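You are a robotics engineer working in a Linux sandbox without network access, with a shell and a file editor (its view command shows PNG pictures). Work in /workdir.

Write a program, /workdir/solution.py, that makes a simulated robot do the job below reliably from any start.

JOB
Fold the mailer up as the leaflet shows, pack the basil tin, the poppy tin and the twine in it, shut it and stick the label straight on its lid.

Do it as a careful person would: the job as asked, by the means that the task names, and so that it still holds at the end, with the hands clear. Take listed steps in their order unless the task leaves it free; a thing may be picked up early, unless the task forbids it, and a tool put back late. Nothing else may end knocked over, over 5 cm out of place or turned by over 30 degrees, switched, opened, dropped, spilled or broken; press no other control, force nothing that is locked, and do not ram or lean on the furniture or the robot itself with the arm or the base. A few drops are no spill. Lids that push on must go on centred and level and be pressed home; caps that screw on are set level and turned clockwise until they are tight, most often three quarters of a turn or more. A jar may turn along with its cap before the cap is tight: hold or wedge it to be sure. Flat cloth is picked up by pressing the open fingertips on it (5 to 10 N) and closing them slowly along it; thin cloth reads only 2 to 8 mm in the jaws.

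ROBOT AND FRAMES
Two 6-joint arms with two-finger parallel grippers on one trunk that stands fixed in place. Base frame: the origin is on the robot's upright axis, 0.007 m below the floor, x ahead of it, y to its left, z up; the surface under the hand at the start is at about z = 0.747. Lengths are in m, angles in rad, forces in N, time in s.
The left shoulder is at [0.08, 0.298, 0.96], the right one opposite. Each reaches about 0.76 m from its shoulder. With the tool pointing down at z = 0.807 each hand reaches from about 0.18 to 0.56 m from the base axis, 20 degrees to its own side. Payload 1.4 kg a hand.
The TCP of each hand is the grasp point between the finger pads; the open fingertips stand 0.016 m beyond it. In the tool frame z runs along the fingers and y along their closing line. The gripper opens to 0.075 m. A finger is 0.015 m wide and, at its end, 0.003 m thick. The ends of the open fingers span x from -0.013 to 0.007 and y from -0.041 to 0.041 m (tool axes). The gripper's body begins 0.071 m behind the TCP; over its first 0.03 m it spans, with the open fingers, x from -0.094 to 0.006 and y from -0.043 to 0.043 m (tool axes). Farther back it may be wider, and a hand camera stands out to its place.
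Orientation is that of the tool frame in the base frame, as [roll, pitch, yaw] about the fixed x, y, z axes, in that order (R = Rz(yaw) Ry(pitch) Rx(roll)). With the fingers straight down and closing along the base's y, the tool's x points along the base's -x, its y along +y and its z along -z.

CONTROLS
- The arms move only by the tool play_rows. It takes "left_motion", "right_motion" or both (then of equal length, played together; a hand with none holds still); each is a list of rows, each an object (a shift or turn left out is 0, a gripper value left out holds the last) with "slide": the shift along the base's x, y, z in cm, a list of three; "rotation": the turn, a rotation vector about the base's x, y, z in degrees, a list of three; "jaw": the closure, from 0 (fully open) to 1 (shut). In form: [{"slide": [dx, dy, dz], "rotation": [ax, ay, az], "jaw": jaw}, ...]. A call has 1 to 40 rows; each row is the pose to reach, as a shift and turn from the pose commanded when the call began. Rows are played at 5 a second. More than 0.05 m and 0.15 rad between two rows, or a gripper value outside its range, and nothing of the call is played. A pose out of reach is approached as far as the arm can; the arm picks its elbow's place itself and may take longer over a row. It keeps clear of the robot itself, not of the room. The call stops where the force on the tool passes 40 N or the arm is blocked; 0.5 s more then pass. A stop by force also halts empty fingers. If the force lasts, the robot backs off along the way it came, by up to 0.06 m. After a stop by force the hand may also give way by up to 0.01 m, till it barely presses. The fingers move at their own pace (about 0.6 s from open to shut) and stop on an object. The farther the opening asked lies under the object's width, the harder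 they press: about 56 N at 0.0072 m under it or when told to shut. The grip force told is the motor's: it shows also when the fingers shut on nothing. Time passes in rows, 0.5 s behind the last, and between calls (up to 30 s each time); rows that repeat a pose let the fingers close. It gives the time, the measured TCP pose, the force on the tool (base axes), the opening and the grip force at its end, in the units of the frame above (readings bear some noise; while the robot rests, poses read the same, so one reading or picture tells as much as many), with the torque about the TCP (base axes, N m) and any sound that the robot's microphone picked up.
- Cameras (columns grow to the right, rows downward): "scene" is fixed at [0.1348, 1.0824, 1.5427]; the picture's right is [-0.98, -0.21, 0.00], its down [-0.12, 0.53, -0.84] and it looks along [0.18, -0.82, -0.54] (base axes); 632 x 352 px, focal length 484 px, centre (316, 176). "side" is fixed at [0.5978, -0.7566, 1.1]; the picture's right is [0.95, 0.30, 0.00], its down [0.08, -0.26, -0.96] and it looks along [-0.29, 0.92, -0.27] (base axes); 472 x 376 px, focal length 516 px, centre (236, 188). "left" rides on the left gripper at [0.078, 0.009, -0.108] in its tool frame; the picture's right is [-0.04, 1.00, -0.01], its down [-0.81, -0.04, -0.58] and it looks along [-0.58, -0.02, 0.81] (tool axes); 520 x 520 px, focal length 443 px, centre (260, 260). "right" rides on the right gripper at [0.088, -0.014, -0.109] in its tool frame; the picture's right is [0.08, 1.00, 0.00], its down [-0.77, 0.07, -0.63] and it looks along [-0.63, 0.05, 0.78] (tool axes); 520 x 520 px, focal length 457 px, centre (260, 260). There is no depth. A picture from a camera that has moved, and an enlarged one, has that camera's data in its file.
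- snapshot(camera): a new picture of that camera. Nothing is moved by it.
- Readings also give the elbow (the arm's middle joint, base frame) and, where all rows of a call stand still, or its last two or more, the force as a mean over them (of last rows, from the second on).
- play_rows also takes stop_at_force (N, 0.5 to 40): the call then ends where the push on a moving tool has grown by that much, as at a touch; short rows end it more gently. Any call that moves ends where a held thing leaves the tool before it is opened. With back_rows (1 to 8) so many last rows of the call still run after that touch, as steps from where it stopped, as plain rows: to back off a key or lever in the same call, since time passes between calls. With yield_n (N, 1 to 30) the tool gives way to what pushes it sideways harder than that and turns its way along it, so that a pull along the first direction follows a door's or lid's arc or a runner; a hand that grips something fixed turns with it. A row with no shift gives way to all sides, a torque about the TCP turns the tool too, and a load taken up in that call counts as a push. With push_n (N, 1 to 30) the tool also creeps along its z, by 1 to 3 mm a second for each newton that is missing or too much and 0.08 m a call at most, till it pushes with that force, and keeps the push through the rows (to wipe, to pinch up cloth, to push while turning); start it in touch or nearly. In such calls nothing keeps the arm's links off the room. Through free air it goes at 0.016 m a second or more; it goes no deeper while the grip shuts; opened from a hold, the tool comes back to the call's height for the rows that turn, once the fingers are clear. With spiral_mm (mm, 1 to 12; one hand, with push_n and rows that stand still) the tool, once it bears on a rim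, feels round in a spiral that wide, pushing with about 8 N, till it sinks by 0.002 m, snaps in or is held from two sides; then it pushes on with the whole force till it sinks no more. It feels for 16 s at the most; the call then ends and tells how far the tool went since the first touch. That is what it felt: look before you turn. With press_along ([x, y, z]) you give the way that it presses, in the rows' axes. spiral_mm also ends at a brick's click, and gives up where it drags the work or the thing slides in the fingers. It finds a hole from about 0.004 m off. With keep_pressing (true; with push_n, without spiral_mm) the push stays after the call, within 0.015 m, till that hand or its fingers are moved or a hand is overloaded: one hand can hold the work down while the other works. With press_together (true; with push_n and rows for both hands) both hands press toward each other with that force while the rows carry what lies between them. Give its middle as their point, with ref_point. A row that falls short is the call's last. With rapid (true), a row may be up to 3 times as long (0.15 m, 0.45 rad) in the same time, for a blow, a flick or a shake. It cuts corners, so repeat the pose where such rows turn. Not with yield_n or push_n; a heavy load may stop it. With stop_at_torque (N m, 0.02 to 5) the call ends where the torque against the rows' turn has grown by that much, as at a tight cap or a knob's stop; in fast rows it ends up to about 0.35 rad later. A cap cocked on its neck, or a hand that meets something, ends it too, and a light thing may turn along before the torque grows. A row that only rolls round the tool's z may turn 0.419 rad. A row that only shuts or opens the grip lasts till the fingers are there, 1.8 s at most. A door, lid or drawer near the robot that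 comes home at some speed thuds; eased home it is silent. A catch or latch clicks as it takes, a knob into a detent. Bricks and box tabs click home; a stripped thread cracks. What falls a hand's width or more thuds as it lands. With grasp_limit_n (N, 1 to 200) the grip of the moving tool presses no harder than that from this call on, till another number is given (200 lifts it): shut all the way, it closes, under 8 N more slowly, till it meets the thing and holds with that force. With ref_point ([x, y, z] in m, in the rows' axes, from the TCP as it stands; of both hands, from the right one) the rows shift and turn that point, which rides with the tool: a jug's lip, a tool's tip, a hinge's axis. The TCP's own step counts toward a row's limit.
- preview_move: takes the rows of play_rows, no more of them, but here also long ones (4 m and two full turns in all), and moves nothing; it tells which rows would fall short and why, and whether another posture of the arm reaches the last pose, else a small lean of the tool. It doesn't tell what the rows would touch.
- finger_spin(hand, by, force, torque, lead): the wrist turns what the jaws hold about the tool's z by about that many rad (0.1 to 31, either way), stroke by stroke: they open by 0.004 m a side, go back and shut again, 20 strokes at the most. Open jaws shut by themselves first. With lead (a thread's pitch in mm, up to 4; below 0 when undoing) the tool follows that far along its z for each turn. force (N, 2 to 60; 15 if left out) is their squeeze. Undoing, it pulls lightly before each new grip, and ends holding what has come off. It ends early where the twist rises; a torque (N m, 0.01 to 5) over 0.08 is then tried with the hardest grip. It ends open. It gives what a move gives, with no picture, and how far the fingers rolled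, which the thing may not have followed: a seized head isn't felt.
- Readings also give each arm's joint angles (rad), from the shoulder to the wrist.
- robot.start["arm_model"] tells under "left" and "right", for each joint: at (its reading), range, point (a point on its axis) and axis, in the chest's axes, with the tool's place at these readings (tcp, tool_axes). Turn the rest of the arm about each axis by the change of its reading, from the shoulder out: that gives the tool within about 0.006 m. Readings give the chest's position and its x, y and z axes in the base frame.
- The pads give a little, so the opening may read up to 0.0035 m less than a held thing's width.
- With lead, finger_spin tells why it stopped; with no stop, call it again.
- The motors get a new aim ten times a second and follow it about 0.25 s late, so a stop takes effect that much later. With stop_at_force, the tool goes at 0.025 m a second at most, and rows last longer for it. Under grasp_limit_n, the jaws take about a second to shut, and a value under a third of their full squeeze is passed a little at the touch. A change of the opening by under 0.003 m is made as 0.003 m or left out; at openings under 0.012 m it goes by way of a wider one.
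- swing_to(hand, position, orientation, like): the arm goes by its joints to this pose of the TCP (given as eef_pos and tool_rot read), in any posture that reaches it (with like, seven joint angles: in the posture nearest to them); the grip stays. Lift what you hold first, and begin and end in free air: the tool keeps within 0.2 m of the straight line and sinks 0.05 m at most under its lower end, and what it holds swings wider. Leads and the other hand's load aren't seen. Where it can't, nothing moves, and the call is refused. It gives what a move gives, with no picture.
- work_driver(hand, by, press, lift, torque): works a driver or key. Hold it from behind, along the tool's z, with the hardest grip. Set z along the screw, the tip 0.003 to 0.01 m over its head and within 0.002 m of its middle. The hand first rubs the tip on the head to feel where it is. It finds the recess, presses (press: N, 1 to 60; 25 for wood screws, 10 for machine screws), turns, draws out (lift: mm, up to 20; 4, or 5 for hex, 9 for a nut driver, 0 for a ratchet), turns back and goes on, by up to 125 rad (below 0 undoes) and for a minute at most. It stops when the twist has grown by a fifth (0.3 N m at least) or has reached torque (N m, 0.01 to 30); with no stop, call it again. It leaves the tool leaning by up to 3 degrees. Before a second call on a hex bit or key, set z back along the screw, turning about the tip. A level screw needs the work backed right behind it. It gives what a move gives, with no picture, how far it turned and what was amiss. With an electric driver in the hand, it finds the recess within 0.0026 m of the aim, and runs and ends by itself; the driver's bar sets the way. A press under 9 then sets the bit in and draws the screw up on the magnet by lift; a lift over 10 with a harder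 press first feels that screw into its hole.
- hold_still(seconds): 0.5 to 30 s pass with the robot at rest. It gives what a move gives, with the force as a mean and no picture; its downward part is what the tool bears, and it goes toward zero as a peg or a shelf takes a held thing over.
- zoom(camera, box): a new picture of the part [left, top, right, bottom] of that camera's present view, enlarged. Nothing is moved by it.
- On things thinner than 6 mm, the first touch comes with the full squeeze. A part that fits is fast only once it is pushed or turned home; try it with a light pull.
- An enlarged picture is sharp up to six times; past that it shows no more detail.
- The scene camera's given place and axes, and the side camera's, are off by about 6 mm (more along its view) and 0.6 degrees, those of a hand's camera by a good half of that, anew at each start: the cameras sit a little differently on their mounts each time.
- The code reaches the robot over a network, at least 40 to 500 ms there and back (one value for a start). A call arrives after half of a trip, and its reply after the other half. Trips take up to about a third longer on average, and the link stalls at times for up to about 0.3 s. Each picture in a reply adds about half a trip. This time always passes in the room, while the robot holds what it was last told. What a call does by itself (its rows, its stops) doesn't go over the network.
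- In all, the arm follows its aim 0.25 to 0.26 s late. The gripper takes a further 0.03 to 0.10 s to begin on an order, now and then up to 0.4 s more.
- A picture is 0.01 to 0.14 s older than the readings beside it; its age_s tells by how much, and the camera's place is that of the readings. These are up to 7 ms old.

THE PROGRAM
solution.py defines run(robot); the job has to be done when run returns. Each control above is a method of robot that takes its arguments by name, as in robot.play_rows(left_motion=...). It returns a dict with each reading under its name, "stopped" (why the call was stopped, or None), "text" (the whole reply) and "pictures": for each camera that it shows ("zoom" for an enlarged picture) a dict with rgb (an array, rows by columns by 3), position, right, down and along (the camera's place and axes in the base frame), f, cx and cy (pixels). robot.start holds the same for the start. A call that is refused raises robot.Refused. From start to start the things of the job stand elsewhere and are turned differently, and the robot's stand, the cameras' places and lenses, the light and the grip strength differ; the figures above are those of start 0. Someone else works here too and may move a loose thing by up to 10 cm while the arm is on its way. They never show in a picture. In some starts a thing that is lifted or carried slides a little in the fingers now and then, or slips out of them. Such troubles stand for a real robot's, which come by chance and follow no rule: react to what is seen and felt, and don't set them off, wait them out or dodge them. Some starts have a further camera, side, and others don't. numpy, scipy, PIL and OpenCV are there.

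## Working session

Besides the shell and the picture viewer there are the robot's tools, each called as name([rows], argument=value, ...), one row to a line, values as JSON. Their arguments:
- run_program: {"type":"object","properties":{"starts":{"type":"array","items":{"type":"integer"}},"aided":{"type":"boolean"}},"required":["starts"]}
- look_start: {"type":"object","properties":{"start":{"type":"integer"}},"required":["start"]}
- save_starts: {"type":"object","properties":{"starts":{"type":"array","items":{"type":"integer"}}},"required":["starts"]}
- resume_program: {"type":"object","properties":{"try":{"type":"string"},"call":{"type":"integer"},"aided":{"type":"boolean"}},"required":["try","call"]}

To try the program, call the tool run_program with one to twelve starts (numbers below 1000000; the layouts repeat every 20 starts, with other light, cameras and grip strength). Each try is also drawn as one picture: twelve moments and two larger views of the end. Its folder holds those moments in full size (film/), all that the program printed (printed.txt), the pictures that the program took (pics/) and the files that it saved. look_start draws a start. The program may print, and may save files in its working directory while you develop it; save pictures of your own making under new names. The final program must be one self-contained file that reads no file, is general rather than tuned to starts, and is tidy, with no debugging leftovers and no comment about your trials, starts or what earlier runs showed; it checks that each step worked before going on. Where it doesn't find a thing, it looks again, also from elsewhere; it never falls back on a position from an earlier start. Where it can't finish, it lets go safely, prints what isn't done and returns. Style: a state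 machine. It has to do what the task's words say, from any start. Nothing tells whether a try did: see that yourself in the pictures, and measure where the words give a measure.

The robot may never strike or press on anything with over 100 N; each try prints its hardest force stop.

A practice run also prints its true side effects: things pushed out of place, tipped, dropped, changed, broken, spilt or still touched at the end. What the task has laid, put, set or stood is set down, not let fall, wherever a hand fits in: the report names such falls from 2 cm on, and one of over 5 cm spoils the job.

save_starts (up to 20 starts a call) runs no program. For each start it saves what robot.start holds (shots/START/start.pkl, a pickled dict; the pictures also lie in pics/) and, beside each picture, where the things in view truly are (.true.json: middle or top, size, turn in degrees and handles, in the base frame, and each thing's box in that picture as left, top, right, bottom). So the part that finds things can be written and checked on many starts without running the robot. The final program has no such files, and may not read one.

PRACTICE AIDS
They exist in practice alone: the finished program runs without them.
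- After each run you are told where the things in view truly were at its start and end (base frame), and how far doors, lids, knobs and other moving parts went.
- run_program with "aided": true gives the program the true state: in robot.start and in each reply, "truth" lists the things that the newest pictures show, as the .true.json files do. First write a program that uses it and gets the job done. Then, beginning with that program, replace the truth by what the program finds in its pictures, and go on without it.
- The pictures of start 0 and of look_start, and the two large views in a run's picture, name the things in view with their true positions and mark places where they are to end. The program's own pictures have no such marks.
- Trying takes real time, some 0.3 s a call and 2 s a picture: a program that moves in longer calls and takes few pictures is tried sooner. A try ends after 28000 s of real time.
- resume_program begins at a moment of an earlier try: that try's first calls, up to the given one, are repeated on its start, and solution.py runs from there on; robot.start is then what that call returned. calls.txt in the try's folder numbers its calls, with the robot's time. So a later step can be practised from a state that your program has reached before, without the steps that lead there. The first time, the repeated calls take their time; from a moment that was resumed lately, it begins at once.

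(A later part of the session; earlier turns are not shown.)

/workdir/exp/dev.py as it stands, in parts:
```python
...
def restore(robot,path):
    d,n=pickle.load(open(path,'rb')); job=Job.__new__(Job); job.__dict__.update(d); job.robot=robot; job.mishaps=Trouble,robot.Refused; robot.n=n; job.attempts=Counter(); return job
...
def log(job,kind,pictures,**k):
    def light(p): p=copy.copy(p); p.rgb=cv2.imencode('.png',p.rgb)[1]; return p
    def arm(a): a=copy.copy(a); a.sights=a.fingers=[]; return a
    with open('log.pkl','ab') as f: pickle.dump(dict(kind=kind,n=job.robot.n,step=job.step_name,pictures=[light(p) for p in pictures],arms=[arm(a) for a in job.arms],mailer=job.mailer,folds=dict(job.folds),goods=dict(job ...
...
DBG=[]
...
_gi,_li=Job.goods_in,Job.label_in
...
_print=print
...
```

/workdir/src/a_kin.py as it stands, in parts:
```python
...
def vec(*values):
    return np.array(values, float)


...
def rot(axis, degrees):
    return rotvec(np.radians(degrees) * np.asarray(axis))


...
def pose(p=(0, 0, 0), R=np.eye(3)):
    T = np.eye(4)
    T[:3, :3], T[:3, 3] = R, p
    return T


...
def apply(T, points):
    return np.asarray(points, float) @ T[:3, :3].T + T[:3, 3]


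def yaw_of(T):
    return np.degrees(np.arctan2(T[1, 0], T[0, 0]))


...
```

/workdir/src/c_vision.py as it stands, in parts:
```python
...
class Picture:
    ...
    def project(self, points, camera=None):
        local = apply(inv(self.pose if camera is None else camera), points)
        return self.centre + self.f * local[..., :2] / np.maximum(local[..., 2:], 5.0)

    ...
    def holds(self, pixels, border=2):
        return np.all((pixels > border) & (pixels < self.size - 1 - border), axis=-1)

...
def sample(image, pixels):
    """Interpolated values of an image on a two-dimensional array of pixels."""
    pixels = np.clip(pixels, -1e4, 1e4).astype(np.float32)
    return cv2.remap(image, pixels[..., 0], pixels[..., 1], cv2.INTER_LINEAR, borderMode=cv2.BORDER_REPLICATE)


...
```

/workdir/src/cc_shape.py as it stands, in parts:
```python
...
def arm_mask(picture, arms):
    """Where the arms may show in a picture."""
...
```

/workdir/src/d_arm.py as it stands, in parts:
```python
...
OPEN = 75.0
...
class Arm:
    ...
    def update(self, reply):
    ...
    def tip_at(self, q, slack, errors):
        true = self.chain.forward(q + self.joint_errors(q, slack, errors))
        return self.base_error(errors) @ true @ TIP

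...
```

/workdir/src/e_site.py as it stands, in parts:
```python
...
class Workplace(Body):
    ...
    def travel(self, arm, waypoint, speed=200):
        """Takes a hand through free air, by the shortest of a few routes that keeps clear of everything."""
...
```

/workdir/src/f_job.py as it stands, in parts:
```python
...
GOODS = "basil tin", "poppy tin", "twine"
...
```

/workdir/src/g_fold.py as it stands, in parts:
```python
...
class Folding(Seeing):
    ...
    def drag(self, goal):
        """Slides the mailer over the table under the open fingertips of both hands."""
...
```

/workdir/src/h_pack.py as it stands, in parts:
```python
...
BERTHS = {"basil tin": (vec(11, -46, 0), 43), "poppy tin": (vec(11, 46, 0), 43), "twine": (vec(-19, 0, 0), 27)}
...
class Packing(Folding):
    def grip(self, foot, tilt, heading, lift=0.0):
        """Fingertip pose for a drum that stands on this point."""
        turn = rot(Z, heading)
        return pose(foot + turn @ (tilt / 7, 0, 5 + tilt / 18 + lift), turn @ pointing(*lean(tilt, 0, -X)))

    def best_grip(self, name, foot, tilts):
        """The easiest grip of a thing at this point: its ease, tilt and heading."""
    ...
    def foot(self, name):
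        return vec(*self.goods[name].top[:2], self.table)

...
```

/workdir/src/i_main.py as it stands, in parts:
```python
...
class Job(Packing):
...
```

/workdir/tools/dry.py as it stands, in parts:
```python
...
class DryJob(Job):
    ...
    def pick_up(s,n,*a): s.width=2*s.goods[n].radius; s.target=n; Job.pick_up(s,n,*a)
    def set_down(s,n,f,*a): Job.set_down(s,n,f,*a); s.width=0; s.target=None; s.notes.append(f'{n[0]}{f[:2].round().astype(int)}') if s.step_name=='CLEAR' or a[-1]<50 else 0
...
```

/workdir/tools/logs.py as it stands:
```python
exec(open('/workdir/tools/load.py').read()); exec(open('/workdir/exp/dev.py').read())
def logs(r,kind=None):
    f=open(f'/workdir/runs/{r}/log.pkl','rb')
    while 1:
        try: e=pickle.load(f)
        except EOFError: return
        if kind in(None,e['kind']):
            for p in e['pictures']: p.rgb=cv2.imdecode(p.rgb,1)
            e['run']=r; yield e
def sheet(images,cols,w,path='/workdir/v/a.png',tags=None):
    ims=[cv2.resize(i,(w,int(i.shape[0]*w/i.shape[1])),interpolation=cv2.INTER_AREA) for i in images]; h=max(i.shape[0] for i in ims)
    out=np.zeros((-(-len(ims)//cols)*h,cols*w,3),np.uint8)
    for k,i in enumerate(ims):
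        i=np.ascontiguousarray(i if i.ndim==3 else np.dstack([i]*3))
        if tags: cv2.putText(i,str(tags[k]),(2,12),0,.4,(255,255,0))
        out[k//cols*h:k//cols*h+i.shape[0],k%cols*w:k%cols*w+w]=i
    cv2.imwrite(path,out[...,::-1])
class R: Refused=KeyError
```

```bash
cd /workdir && for n in 101 102 110 116 119 109 108; do echo == $n; sed -n '/^LEFT_SIDE #0/,/^BASIL #0/p' runs/075_start$n/trace.txt | grep -v "lid gap\|BASIL" | sed 's/  */ /g; s/stopped in row 1 (.... *.hand): the held thing left the tool; the commanded pose is now the measured one/LEFT/; s/moved //; s/| err/|/; s/ fit //; s/ \(left\|right\) / /' | tr '\n' ' ' | sed 's/\(LEFT_SIDE\|RIGHT_SIDE\)/\n\1/g'; echo; done; python3 tools/mtest.py 075_start117:409,425,444,461 >/dev/null
```

```text
== 101

LEFT_SIDE #0 call 550 t 1133 [560] 0.97 -10 -7 0.0 B=85 | -0.4 -2.4 -0.0  [566] 0.96 -1 1 0.2 | -0.1 -1.9 0.1   outer 40:1.2/-2 65:0.8/-0 92:0.7/-1  top 60:2.6/-1  top 90:2.5/-0  inner 35:2.9/1 70:2.9/5  [579] ['heard: click, click']  drawn 9.2 [ 2. -1. 1.] [587] 0.79 2 -3 0.0 | 0.1 -0.9 -0.1  
RIGHT_SIDE #0 call 587 t 1225 [597] 0.83 -1 1 0.1 | -0.0 0.4 -0.2   outer 40:1.2/-0 65:1.2/-5 92:0.6/-0  top 60:2.6/-4  top 90:2.5/-4  inner 35:2.9/-1 70:2.7/5  [611] ['heard: click, click']  drawn 9.4 [4. 0. 6.] [618] 0.95 2 1 -0.1 | -0.4 -1.5 -0.1  [624] 0.92 1 -1 0.3 | 0.1 -1.8 -0.1  
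== 102

LEFT_SIDE #0 call 471 t 964 [481] 0.98 -7 -7 -0.4 B=86 | 0.6 -0.4 0.0   outer 40:1.2/-4 65:0.5/1 92:0.6/-2  top 60:2.6/-2  top 90:2.5/0  inner 35:2.9/3 70:3.2/4  drawn 8.6 [2. 0. 1.] [500] 0.97 -13 -7 -0.4 LO=48 LT=36 LI=75 | 1.0 -0.1 0.4 LI=75/63 LT=36/47 [506] 0.89 3 -5 -0.7 B=73 | 2.9 -1.3 -0.1 LI=75/63 LT=37/46 LFE=74/81 
LEFT_SIDE #1 call 506 t 1046 [516] 0.96 -8 -2 0.2 B=86 | 1.1 -1.0 0.1 LI=75/63 LT=37/46  outer 80:1.8/-3 92:1.9/5  inner 35:2.9/-9 70:1.8/-9  drawn 9.4 [ 3. -0. 2.] [531] 0.92 -7 -1 0.6 LO=89 LT=80 LI=99 | 0.4 -0.3 0.3   [536] ['heard: click, click'] [542] 0.93 10 2 -0.3 | 0.7 -0.7 0.2  
RIGHT_SIDE #0 call 542 t 1129 [552] 0.81 2 -0 -0.9 | 2.4 -0.6 -0.8   outer 40:1.2/-3 65:0.8/1 92:0.9/-1  top 60:2.6/-3  top 90:2.5/-6  inner 35:2.9/1 70:2.9/4  drawn 8.6 [ 4. -1. 3.] [571] 0.83 1 7 -1.4 RO=91 RT=80 RI=99 | 3.4 2.1 -0.9   drawn 8.6 [ 5. -0. 4.] [588] 0.94 -3 -2 0.0 RO=50 RT=20 | 0.1 0.7 -0.4  [594] 0.86 5 4 -0.3 | 1.2 1.9 0.2 RI=101/64 RT=21/55 RFE=74/85 
RIGHT_SIDE #1 call 594 t 1246 [604] 0.90 -5 0 -1.0 | 3.0 1.5 -0.9   outer 80:1.8/-2 92:2.2/5  inner 35:2.9/-11 70:1.8/-8  [614] ['heard: click, click']  drawn 9.4 [ 6. -1. 9.] [621] 0.94 -3 -2 -0.5 | 0.2 -0.1 -0.1  [627] 0.91 3 -3 0.1 | 1.3 -0.2 -0.2  
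== 110

LEFT_SIDE #0 call 458 t 935 [468] 0.93 -8 4 -0.9 B=86 | 0.8 0.2 0.1   outer 40:1.2/-0 65:1.1/0 92:1.2/0  top 60:2.6/-1  top 90:2.5/-1  inner 35:2.9/-1 70:2.6/-0  drawn 8.7 [ 3. -0. 2.] [487] 0.83 -6 -3 -0.3 LO=91 LT=79 LI=99 | 2.8 -0.3 0.4   [492] ['heard: click, click'] [498] 0.77 3 -4 -1.6 | 4.9 -1.0 -0.7  
RIGHT_SIDE #0 call 498 t 1028 [508] 0.88 -1 2 0.7 | -0.6 0.9 0.1   outer 40:1.2/-2 65:0.9/-1 92:0.8/0  top 60:2.6/-0  top 90:2.5/-1  inner 35:2.9/1 70:2.9/4  [521] ['stopped in row 4 (right hand): the held thing the tool; the commanded pose is now the measured one']  drawn 8.4 [2. 1. 2.] [530] 0.81 -3 5 -1.1 RO=90 RT=80 RI=99 | 2.9 1.4 -0.8   [535] ['heard: click, click'] [541] 0.94 -1 -1 1.0 | 0.9 -1.2 -0.1  [547] 0.88 2 -0 -0.3 | 2.2 -1.3 0.0  
== 116

LEFT_SIDE #0 call 495 t 995 [504] 0.94 -24 1 1.6 B=81 L=6 | -1.4 0.7 -0.3  [510] 0.82 11 2 0.3 | 2.4 -0.3 0.5   outer 40:1.2/0 65:1.3/-3 92:0.8/1  top 60:2.6/-1  top 90:2.5/-1  inner 35:2.9/-2 70:2.4/5  drawn 9.6 [ 5. -2. 1.] [529] 0.85 4 -5 -0.6 LO=89 LT=82 LI=99 | 1.2 0.8 0.7   [534] ['heard: click, click'] [540] 0.93 7 3 1.3 | -0.2 0.2 0.2  
RIGHT_SIDE #0 call 540 t 1106 [550] 0.93 -1 -1 0.2 | -1.5 0.8 0.3   outer 40:1.2/-4 65:0.8/-2 92:0.7/-3  top 60:2.6/-5  top 90:2.5/-7  inner 35:2.9/-1 70:2.7/5  [564] ['stopped in row 1 (right hand): the held thing the tool; the commanded pose is now the measured one']  drawn 8.6 [3. 0. 2.] [572] 0.84 3 4 -0.1 RO=90 RT=81 RI=99 | 0.1 -1.2 -0.1   [577] ['heard: click, click'] [583] 0.94 -6 -5 -0.1 | -1.0 -1.4 -0.4  [589] 0.93 2 -1 -0.4 | -0.3 -0.7 -0.0  
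== 119

LEFT_SIDE #0 call 397 t 776 [407] 0.98 -8 0 -0.2 B=87 | 0.3 0.0 0.1 RO=-6/1  outer 40:1.2/-1 65:1.0/-3 92:0.4/1  top 60:2.6/-1  top 90:2.5/-0  inner 35:2.9/-0 70:2.8/4  drawn 8.8 [ 3. -4. 1.] [426] 0.84 -9 -4 -0.1 LO=48 LT=44 LI=71 | 0.9 -0.2 0.4 LI=71/60 LT=44/53 [432] 0.80 3 -2 -1.3 B=74 | 5.7 0.7 -0.9 LI=70/60 LT=43/53 RFE=72/78 LFE=76/83 RT=6/-0 F=90/86 
LEFT_SIDE #1 call 432 t 855 [442] 0.89 -6 1 0.6 B=88 | 0.7 0.0 0.5 RFE=72/78 LI=70/60 LT=44/53  outer 80:1.9/-3 92:1.9/4  inner 35:2.9/-4 70:2.2/-6  [452] ['heard: click, click']  drawn 9.5 [ 3. -1. 4.] [459] 0.90 0 -1 0.4 | 0.3 0.9 0.3 B=85/88 
RIGHT_SIDE #0 call 459 t 920 [469] 0.90 -4 4 0.4 | 0.4 1.3 0.0   outer 40:1.2/-2 65:0.9/-1 92:0.7/1  top 60:2.6/-1  top 90:2.5/-4  inner 35:2.9/-0 70:2.7/3  drawn 8.6 [2. 3. 1.] [488] 0.92 -13 1 0.2 RO=49 RT=40 RI=77 | -1.9 1.1 -0.7  [494] 0.85 -2 -0 -0.3 | -0.1 1.3 -0.1 RI=78/60 RT=42/56 RFE=74/85 
RIGHT_SIDE #1 call 494 t 993 [504] 0.93 -3 1 0.0 | -0.2 1.6 -0.1   outer 80:1.8/-3 92:2.0/5  inner 35:2.9/-9 70:1.8/-5  [514] ['heard: click, click']  drawn 9.5 [4. 0. 6.] [521] 0.96 -1 2 -0.3 | -0.1 0.5 -0.5  [527] 0.92 3 -3 0.4 | 0.8 0.6 -0.2  
== 109

LEFT_SIDE #0 call 440 t 883 [450] 0.97 -17 -6 0.5 B=84 | 1.5 -0.7 -0.2  [456] 0.97 10 4 -0.3 | 2.9 -2.1 0.2   outer 40:1.2/-2 65:0.9/-2 92:0.6/0  top 60:2.6/-1  top 90:2.5/0  inner 35:2.9/1 70:2.9/4  [469] ['heard: click, click']  drawn 9.5 [ 2. -2. 3.] [477] 0.93 11 4 -0.6 | 0.3 -1.3 0.1  
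RIGHT_SIDE #0 call 477 t 970 [487] 0.89 -3 -4 -0.1 | 1.1 -0.8 -0.1   outer 40:1.2/-1 65:1.1/-3 92:0.8/-2  top 60:2.6/-1  top 90:2.5/-3  inner 35:2.9/-0 70:2.7/3  drawn 15.4 [2. 2. 1.] [506] 0.84 0 4 -0.5 RO=92 RT=88 RI=100 | 3.5 -0.7 -0.5   drawn 8.6 [1. 2. 1.] [523] 0.86 -2 -1 0.0 | 1.6 -1.6 -0.3   [527] ['heard: click, click'] [533] 0.94 5 -3 0.9 | 1.5 -1.7 -0.1  [539] 0.87 0 -1 0.3 | 1.3 -1.7 -0.0  
== 108

LEFT_SIDE #0 call 385 t 832 [395] 0.83 -6 -3 0.3 B=87 | 4.2 -0.3 0.4   outer 40:1.2/-1 65:1.0/-2 92:0.7/2  top 60:2.6/0  top 90:2.5/-1  inner 35:2.9/1 70:3.0/4  [409] ['heard: click, click']  drawn 9.4 [4. 1. 3.] [416] 0.93 8 -4 -0.8 | 2.7 -0.4 0.3  
RIGHT_SIDE #0 call 416 t 911 [426] 0.82 -1 1 -0.2 | 2.9 0.4 -0.1   outer 40:1.2/-4 65:0.7/-1 92:0.6/1  top 60:2.6/-2  top 90:2.5/-4  inner 35:2.9/-2 70:2.6/3  [439] ['heard: click, click']  drawn 9.5 [2. 2. 4.] [447] 0.95 -2 2 0.0 | 2.3 -1.7 -0.4  [453] 0.91 2 0 -0.3 | 3.1 -0.8 -0.1  
```

View /workdir/v/a.png

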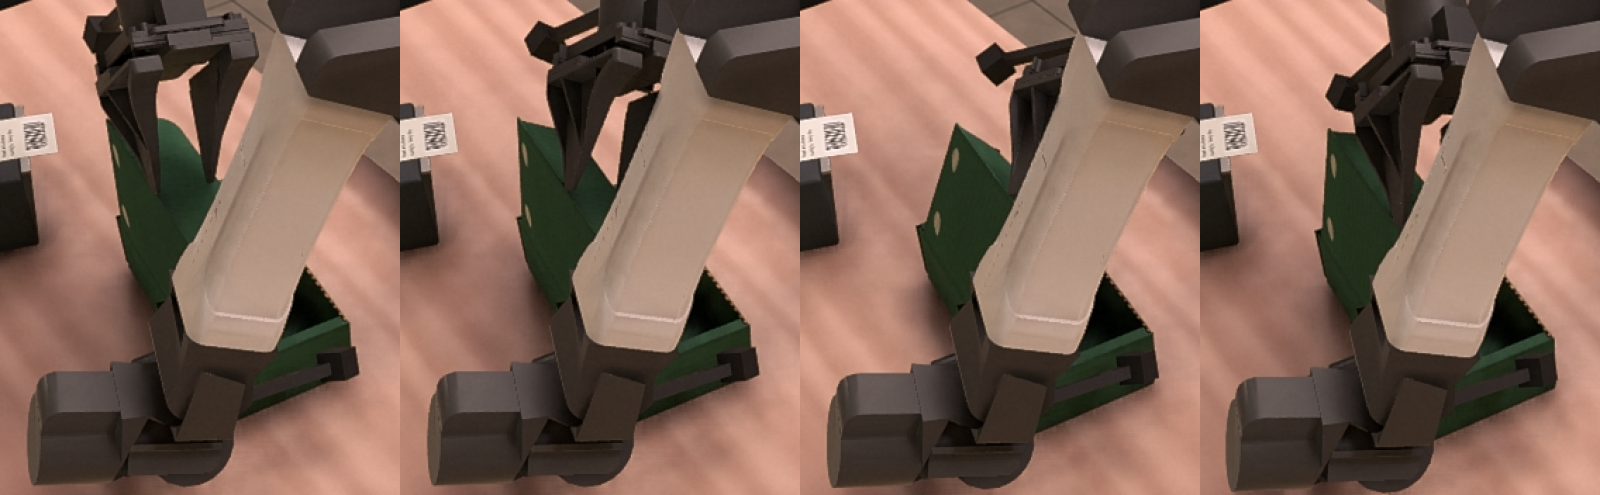

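```bash
cd /workdir && python3 tools/mtest.py 075_start117:409,425,444,461; ls -la v/a.png
```

```text
075_start117 0 fits 0 s
-rw-r--r-- 1 agent agent 921882 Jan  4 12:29 v/a.png
```

```bash
cd /workdir && python3 tools/mtest.py 075_start117:409:425:444:461
```

```text
start117 LEFT_EARS 409 0.67(0.68) [ 3. -1.] -0.2 
start117 LEFT_SIDE 425 0.91(0.82) [ 3. -3.] 0.2 
start117 LEFT_SIDE 444 0.90(0.76) [ 1. -1.] -0.1 LI=76/46
start117 LEFT_SIDE 461 0.94(0.91) [ 3. -2.] -0.3 LI=100/50
075_start117 4 fits 8 s
```

View /workdir/v/a.png

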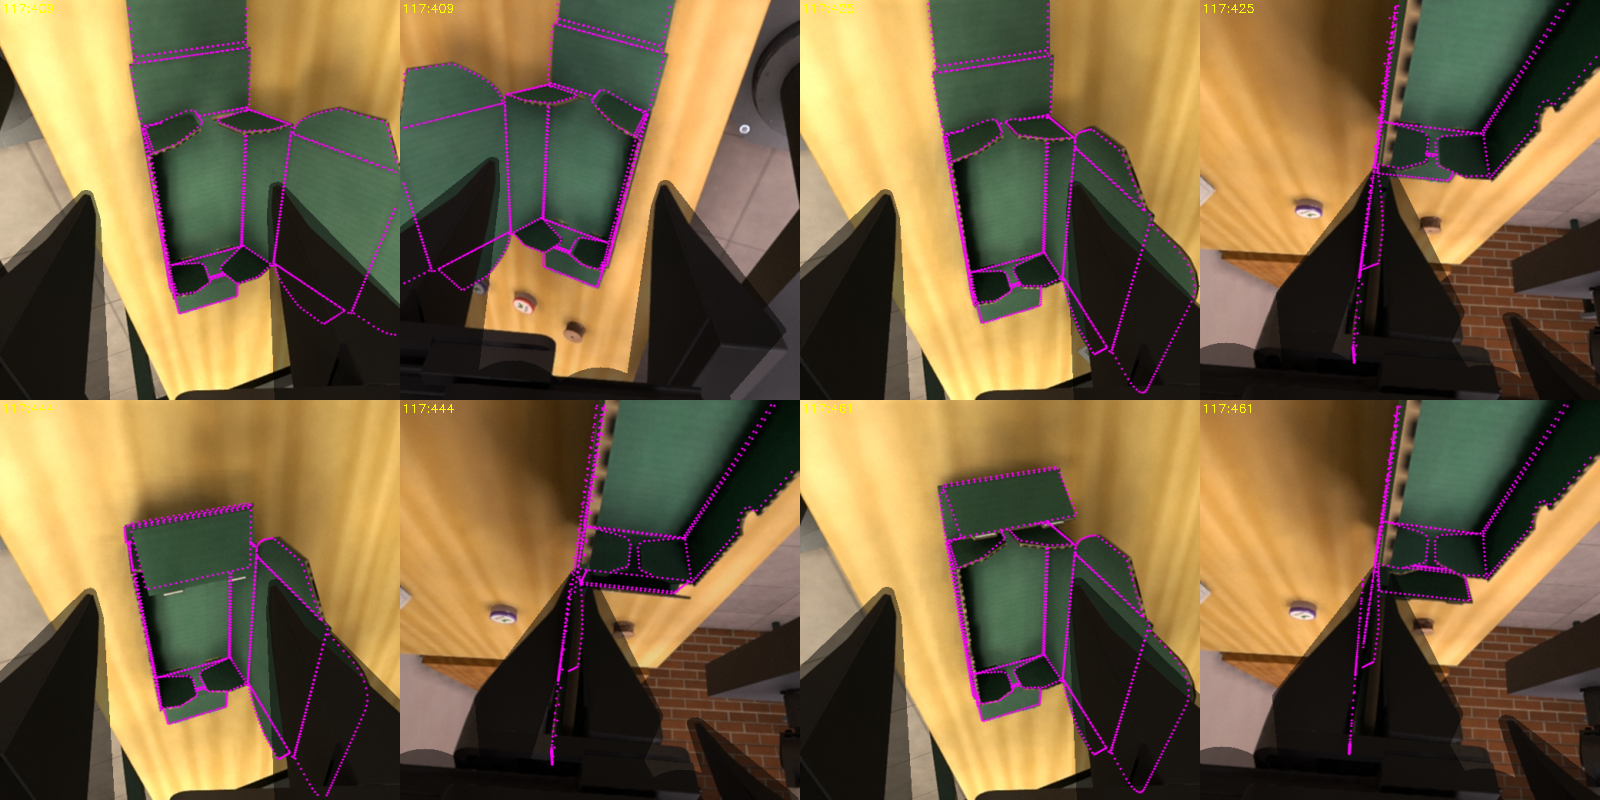

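```bash
cd /workdir && cat > /tmp/a.py <<'E'
exec(open('/workdir/tools/logs.py').read())
ims=[];tags=[]
for r in sorted(os.listdir('/workdir/runs')):
  if r[:3] in('074','075'):
    for e in logs(r,'goods'):
        j=Job.__new__(Job); j.__dict__.update(e); p=e['pictures'][0]; DBG.clear(); F=_gi(j,p); m=arm_mask(p,j.arms)
        T={t['name']:apply(j.tie,1000*vec(*t['centre'])) for t in e['truth'] if t['name'] in GOODS}
        for n,g in F.items():
            if n not in T or np.hypot(*(g.top-T[n])[:2])>14: _print('FALSE',r,e['n'],n,g.top,T.get(n))
        for n,c in T.items():
            c=c+10*Z; px=p.project(c); ring=p.project(c+np.array([rot(Z,a)@(15,0,0) for a in range(0,360,30)]))
            if n in F or not p.holds(ring).all() or sample(m,ring[None]).any() or np.linalg.norm(c-p.pose[:3,3])>330: continue
            _print(r,e['step'],e['n'],n,c.round(),[(d[0],*np.round(d[1:-1],2).tolist()) for d in DBG if np.hypot(*(d[-1]-c)[:2])<12])
            x,y=px.astype(int); ims.append(cv2.copyMakeBorder(p.rgb,90,90,90,90,0)[y:y+180,x:x+180]); tags.append(r[9:]+':%d'%e['n'])
sheet(ims[:40],8,200,tags=tags)
E
python3 /tmp/a.py | cut -c1-200
```

```text
FALSE 074_start12 556 twine [652.  347.  766.3] [666.1 342.7 755.8]
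FALSE 074_start18 84 twine [658.  185.  762.4] [647.5 173.3 751.9]
074_start18 POPPY 572 poppy tin [524. 306. 761.] [('tin', 0.7, 20.5, 0.99, 0.15, -0.25)]
074_start3 CLEAR 62 twine [600. 124. 756.] [('tin', 0.58, 17.7, 0.0, 0.04, -0.06)]
FALSE 074_start3 87 poppy tin [690.  157.  755.4] [671.5 158.9 744.9]
074_start7 CLEAR 110 twine [593.  72. 764.] [('tin', 0.62, 17.0, 0.0, 0.06, -0.18), ('tw', 0.6600000262260437, 0.3400000035762787, 0.6399999856948853)]
FALSE 074_start8 100 twine [631.  229.  756.1] [614.7 239.6 746.6]
FALSE 075_start108 103 twine [622.  219.  746.8] [607.7 224.9 737.3]
FALSE 075_start108 106 twine [622.  226.  746.8] [607.7 224.9 737.3]
075_start110 POPPY 585 poppy tin [557. 367. 749.] [('tin', 0.64, 21.2, 0.93, 0.1, -0.32), ('tw', 0.6200000047683716, 0.2199999988079071, 0.5099999904632568)]
075_start115 BASIL 535 basil tin [396. -19. 749.] [('tin', 0.94, 19.8, 0.2, 0.07, 0.38)]
075_start116 TWINE 680 twine [357. 100. 761.] [('tin', 0.93, 18.4, 0.0, -0.34, 0.18), ('tw', 0.7799999713897705, 0.20000000298023224, 0.4699999988079071)]
075_start119 BASIL 534 poppy tin [522. 337. 765.] []
```

View /workdir/v/a.png

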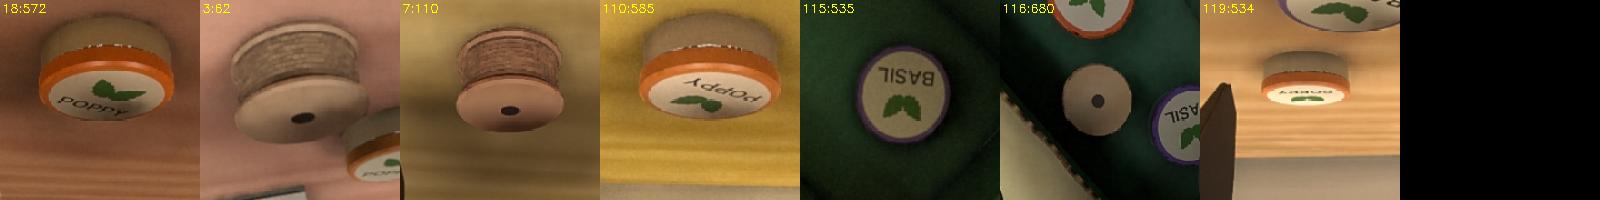

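```bash
cd /workdir && cat > /tmp/b.py <<'E'
exec(open('/workdir/tools/logs.py').read())
rows=[]
for r in sorted(os.listdir('/workdir/runs')):
  if r[:3] in('071','072','073','074','075') and os.path.exists(f'/workdir/runs/{r}/log.pkl'):
    try:
      for e in logs(r,'goods'):
        j=Job.__new__(Job); j.__dict__.update(e); p=e['pictures'][0]; DBG.clear(); F=_gi(j,p)
        T={t['name']:apply(j.tie,1000*vec(*t['centre'])) for t in e['truth'] if t['name'] in GOODS}
        for d in DBG:
            n=[n for n,c in T.items() if np.hypot(*(d[-1]-c)[:2])<22]; inbox=abs(d[-1][0]-385)<60 and d[-1][1]<200 and e['step'] in('BASIL','POPPY','TWINE')
            rows.append((d[0],n[0] if n else '-',inbox,*map(float,d[1:-1])))
    except Exception as x: _print(r,x)
pickle.dump(rows,open('/tmp/rows.pkl','wb'))
np.set_printoptions(precision=2)
for k in 'tin','tw':
  for n in (*GOODS,'-'):
    for b in 0,1:
      a=np.array([r[3:] for r in rows if r[:3]==(k,n,b) and (k=='tw' or .06<r[5]<.45)])
      if len(a): _print(k,n,b,len(a),*np.percentile(a,(0,5,50,95,100),axis=0).T)
E
python3 /tmp/b.py | cut -c1-220
```

```text
tin basil tin 0 153 [0.44 0.55 0.89 0.92 0.93] [17.7 17.7 19.1 20.5 21.9] [0.06 0.12 0.19 0.23 0.26] [0.08 0.12 0.22 0.32 0.41] [-0.07  0.06  0.24  0.36  0.39]
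tin basil tin 1 42 [0.42 0.45 0.93 0.94 0.94] [19.1 19.1 20.5 22.6 23.3] [0.09 0.14 0.23 0.26 0.26] [-0.04 -0.02  0.2   0.26  0.3 ] [0.11 0.25 0.36 0.46 0.48]
tin poppy tin 0 173 [0.46 0.63 0.88 0.9  0.91] [17.  17.7 19.8 21.2 21.9] [0.06 0.12 0.21 0.24 0.34] [0.14 0.21 0.43 0.62 0.67] [-1.68 -1.33 -0.8  -0.37 -0.21]
tin poppy tin 1 29 [0.6  0.64 0.92 0.93 0.93] [18.4  19.8  21.2  23.02 24.  ] [0.19 0.2  0.23 0.28 0.28] [0.31 0.34 0.49 0.61 0.64] [-1.38 -1.29 -1.01 -0.59 -0.55]
tin twine 1 1 [0.65 0.65 0.65 0.65 0.65] [18.4 18.4 18.4 18.4 18.4] [0.14 0.14 0.14 0.14 0.14] [-0.45 -0.45 -0.45 -0.45 -0.45] [0.35 0.35 0.35 0.35 0.35]
tin - 0 20 [0.42 0.43 0.51 0.87 0.88] [17.   17.   18.4  22.67 24.  ] [0.08 0.08 0.14 0.25 0.43] [-0.34 -0.28 -0.11  0.4   0.42] [-0.82 -0.78  0.03  0.17  0.27]
tin - 1 3 [0.44 0.44 0.45 0.45 0.45] [17.   17.   17.   19.52 19.8 ] [0.07 0.07 0.09 0.13 0.13] [-0.06 -0.05 -0.01  0.    0.01] [0.01 0.03 0.22 0.28 0.29]
tw basil tin 0 19 [0.6  0.6  0.62 0.7  0.7 ] [0.   0.01 0.13 0.22 0.26] [0.15 0.2  0.38 0.46 0.47]
tw basil tin 1 4 [0.61 0.61 0.64 0.68 0.69] [0.03 0.04 0.11 0.12 0.12] [0.14 0.18 0.43 0.45 0.45]
tw poppy tin 0 12 [0.6  0.6  0.62 0.65 0.65] [0.04 0.06 0.14 0.23 0.25] [0.26 0.27 0.4  0.52 0.52]
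tw poppy tin 1 1 [0.61 0.61 0.61 0.61 0.61] [0.05 0.05 0.05 0.05 0.05] [0.18 0.18 0.18 0.18 0.18]
tw twine 0 192 [0.66 0.83 0.93 0.96 0.97] [0.12 0.16 0.25 0.39 0.44] [0.41 0.5  0.65 0.9  0.96]
tw twine 1 15 [0.78 0.81 0.92 0.94 0.94] [0.15 0.17 0.23 0.32 0.38] [0.43 0.46 0.63 0.8  0.9 ]
tw - 0 14 [0.6  0.6  0.62 0.81 0.92] [-0.34 -0.1   0.08  0.2   0.21] [0.02 0.08 0.28 0.72 0.76]
tw - 1 2 [0.68 0.68 0.7  0.71 0.71] [0.17 0.17 0.18 0.18 0.18] [0.24 0.24 0.25 0.25 0.25]
```

```bash
cd /workdir && sed -n '/^BASIL #0/,/^BASIL #1/p' runs/075_start119/trace.txt | cut -c1-200; sed -n 535,548p runs/075_start119/calls.txt; cat > /tmp/a.py <<'E'
exec(open('/workdir/tools/logs.py').read())
for r,c in (119,527),(116,589),(108,453):
    j=restore(R(),f'/workdir/runs/075_start{r}/state_{c}_BASIL.pkl'); arm=j.left; name='basil tin'
    def play(aims,**k):
        for a,s in aims.items():
            a.q=s[-1][0]-a.way*(a.drag(a.q)+a.PLAY); a.gap_aim=s[-1][1]; a.gap=max(44,a.gap_aim)
            if len(s)>12 and a.carrying: _print(len(s),*[(a.tip_at(q,0,a.errors)[:3,3]-j.table*Z).astype(int) for q,g in s[::4]])
    j.play=play; j.settle=lambda *a,**k:0; j.reach_for=lambda n,t,h:(j.travel(arm,(j.grip(j.foot(n),t,h,40),OPEN)),j.foot(n))[1]; j.trace=j.glance=lambda *a:0
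    e,_,h=j.best_grip(name,j.foot(name),[43]); j.pick_up(name,43,h); j.set_down(name,apply(j.mailer,BERTHS[name][0]),43,yaw_of(j.mailer),70)
E
python3 /tmp/a.py; grep -l "slipped\|held thing left the tool; the commanded pose is now the measured one$" runs/*/printed.txt; grep -h "tin down\|twine down" runs/*/trace.txt | wc -l
```

```text
BASIL #0 call 527 t 1070
  goods [531] b[416 369]err[0 2] p[519 341]err[-3  4] t[486 428]err[0 3]
  goods [534] b[408 369]err[-8  2]
    basil tin tilt 43 heading 0 gap 42.5 of 45.0 short [-12.  -4.  -5.]
  [544] ['heard: thud', 'stopped in row 40 (left hand): the held thing left the tool; the commanded pose is now the measured one']
!! Trouble in packing the basil tin: a move ended early: stopped in row 40 (left hand): the held thing left the tool; the commanded pose is now the measured one
  [547] ['heard: thud, thud']
  fit [554] 0.92 moved -0 0 -0.0  | err 0.6 0.7 -0.2 
BASIL #1 call 554 t 1132
535 1090.1 s play_rows
536 1091.1 s play_rows
537 1092.1 s play_rows
538 1093.1 s play_rows
539 1094.3 s play_rows
540 1095.3 s play_rows
541 1096.3 s play_rows
542 1099.7 s play_rows
543 1100.9 s play_rows
544 1111.2 s play_rows
545 1112.0 s swing_to
546 1112.8 s swing_to
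547 1114.0 s play_rows
548 1115.0 s play_rows
23 [435 354  37] [464 287  39] [479 210  43] [477 126  49] [455  40  57] [415 -42  68]
30 [521 519  84] [523 493 120] [532 412 105] [529 332  95] [513 256  88] [487 184  84] [452 121  83] [409  66  87]
29 [435 473  35] [468 408  34] [489 338  35] [499 262  39] [495 184  44] [477 106  51] [445  30  61] [399 -39  72]
runs/044_start11/printed.txt
runs/074_start0/printed.txt
runs/075_start119/printed.txt
121
```

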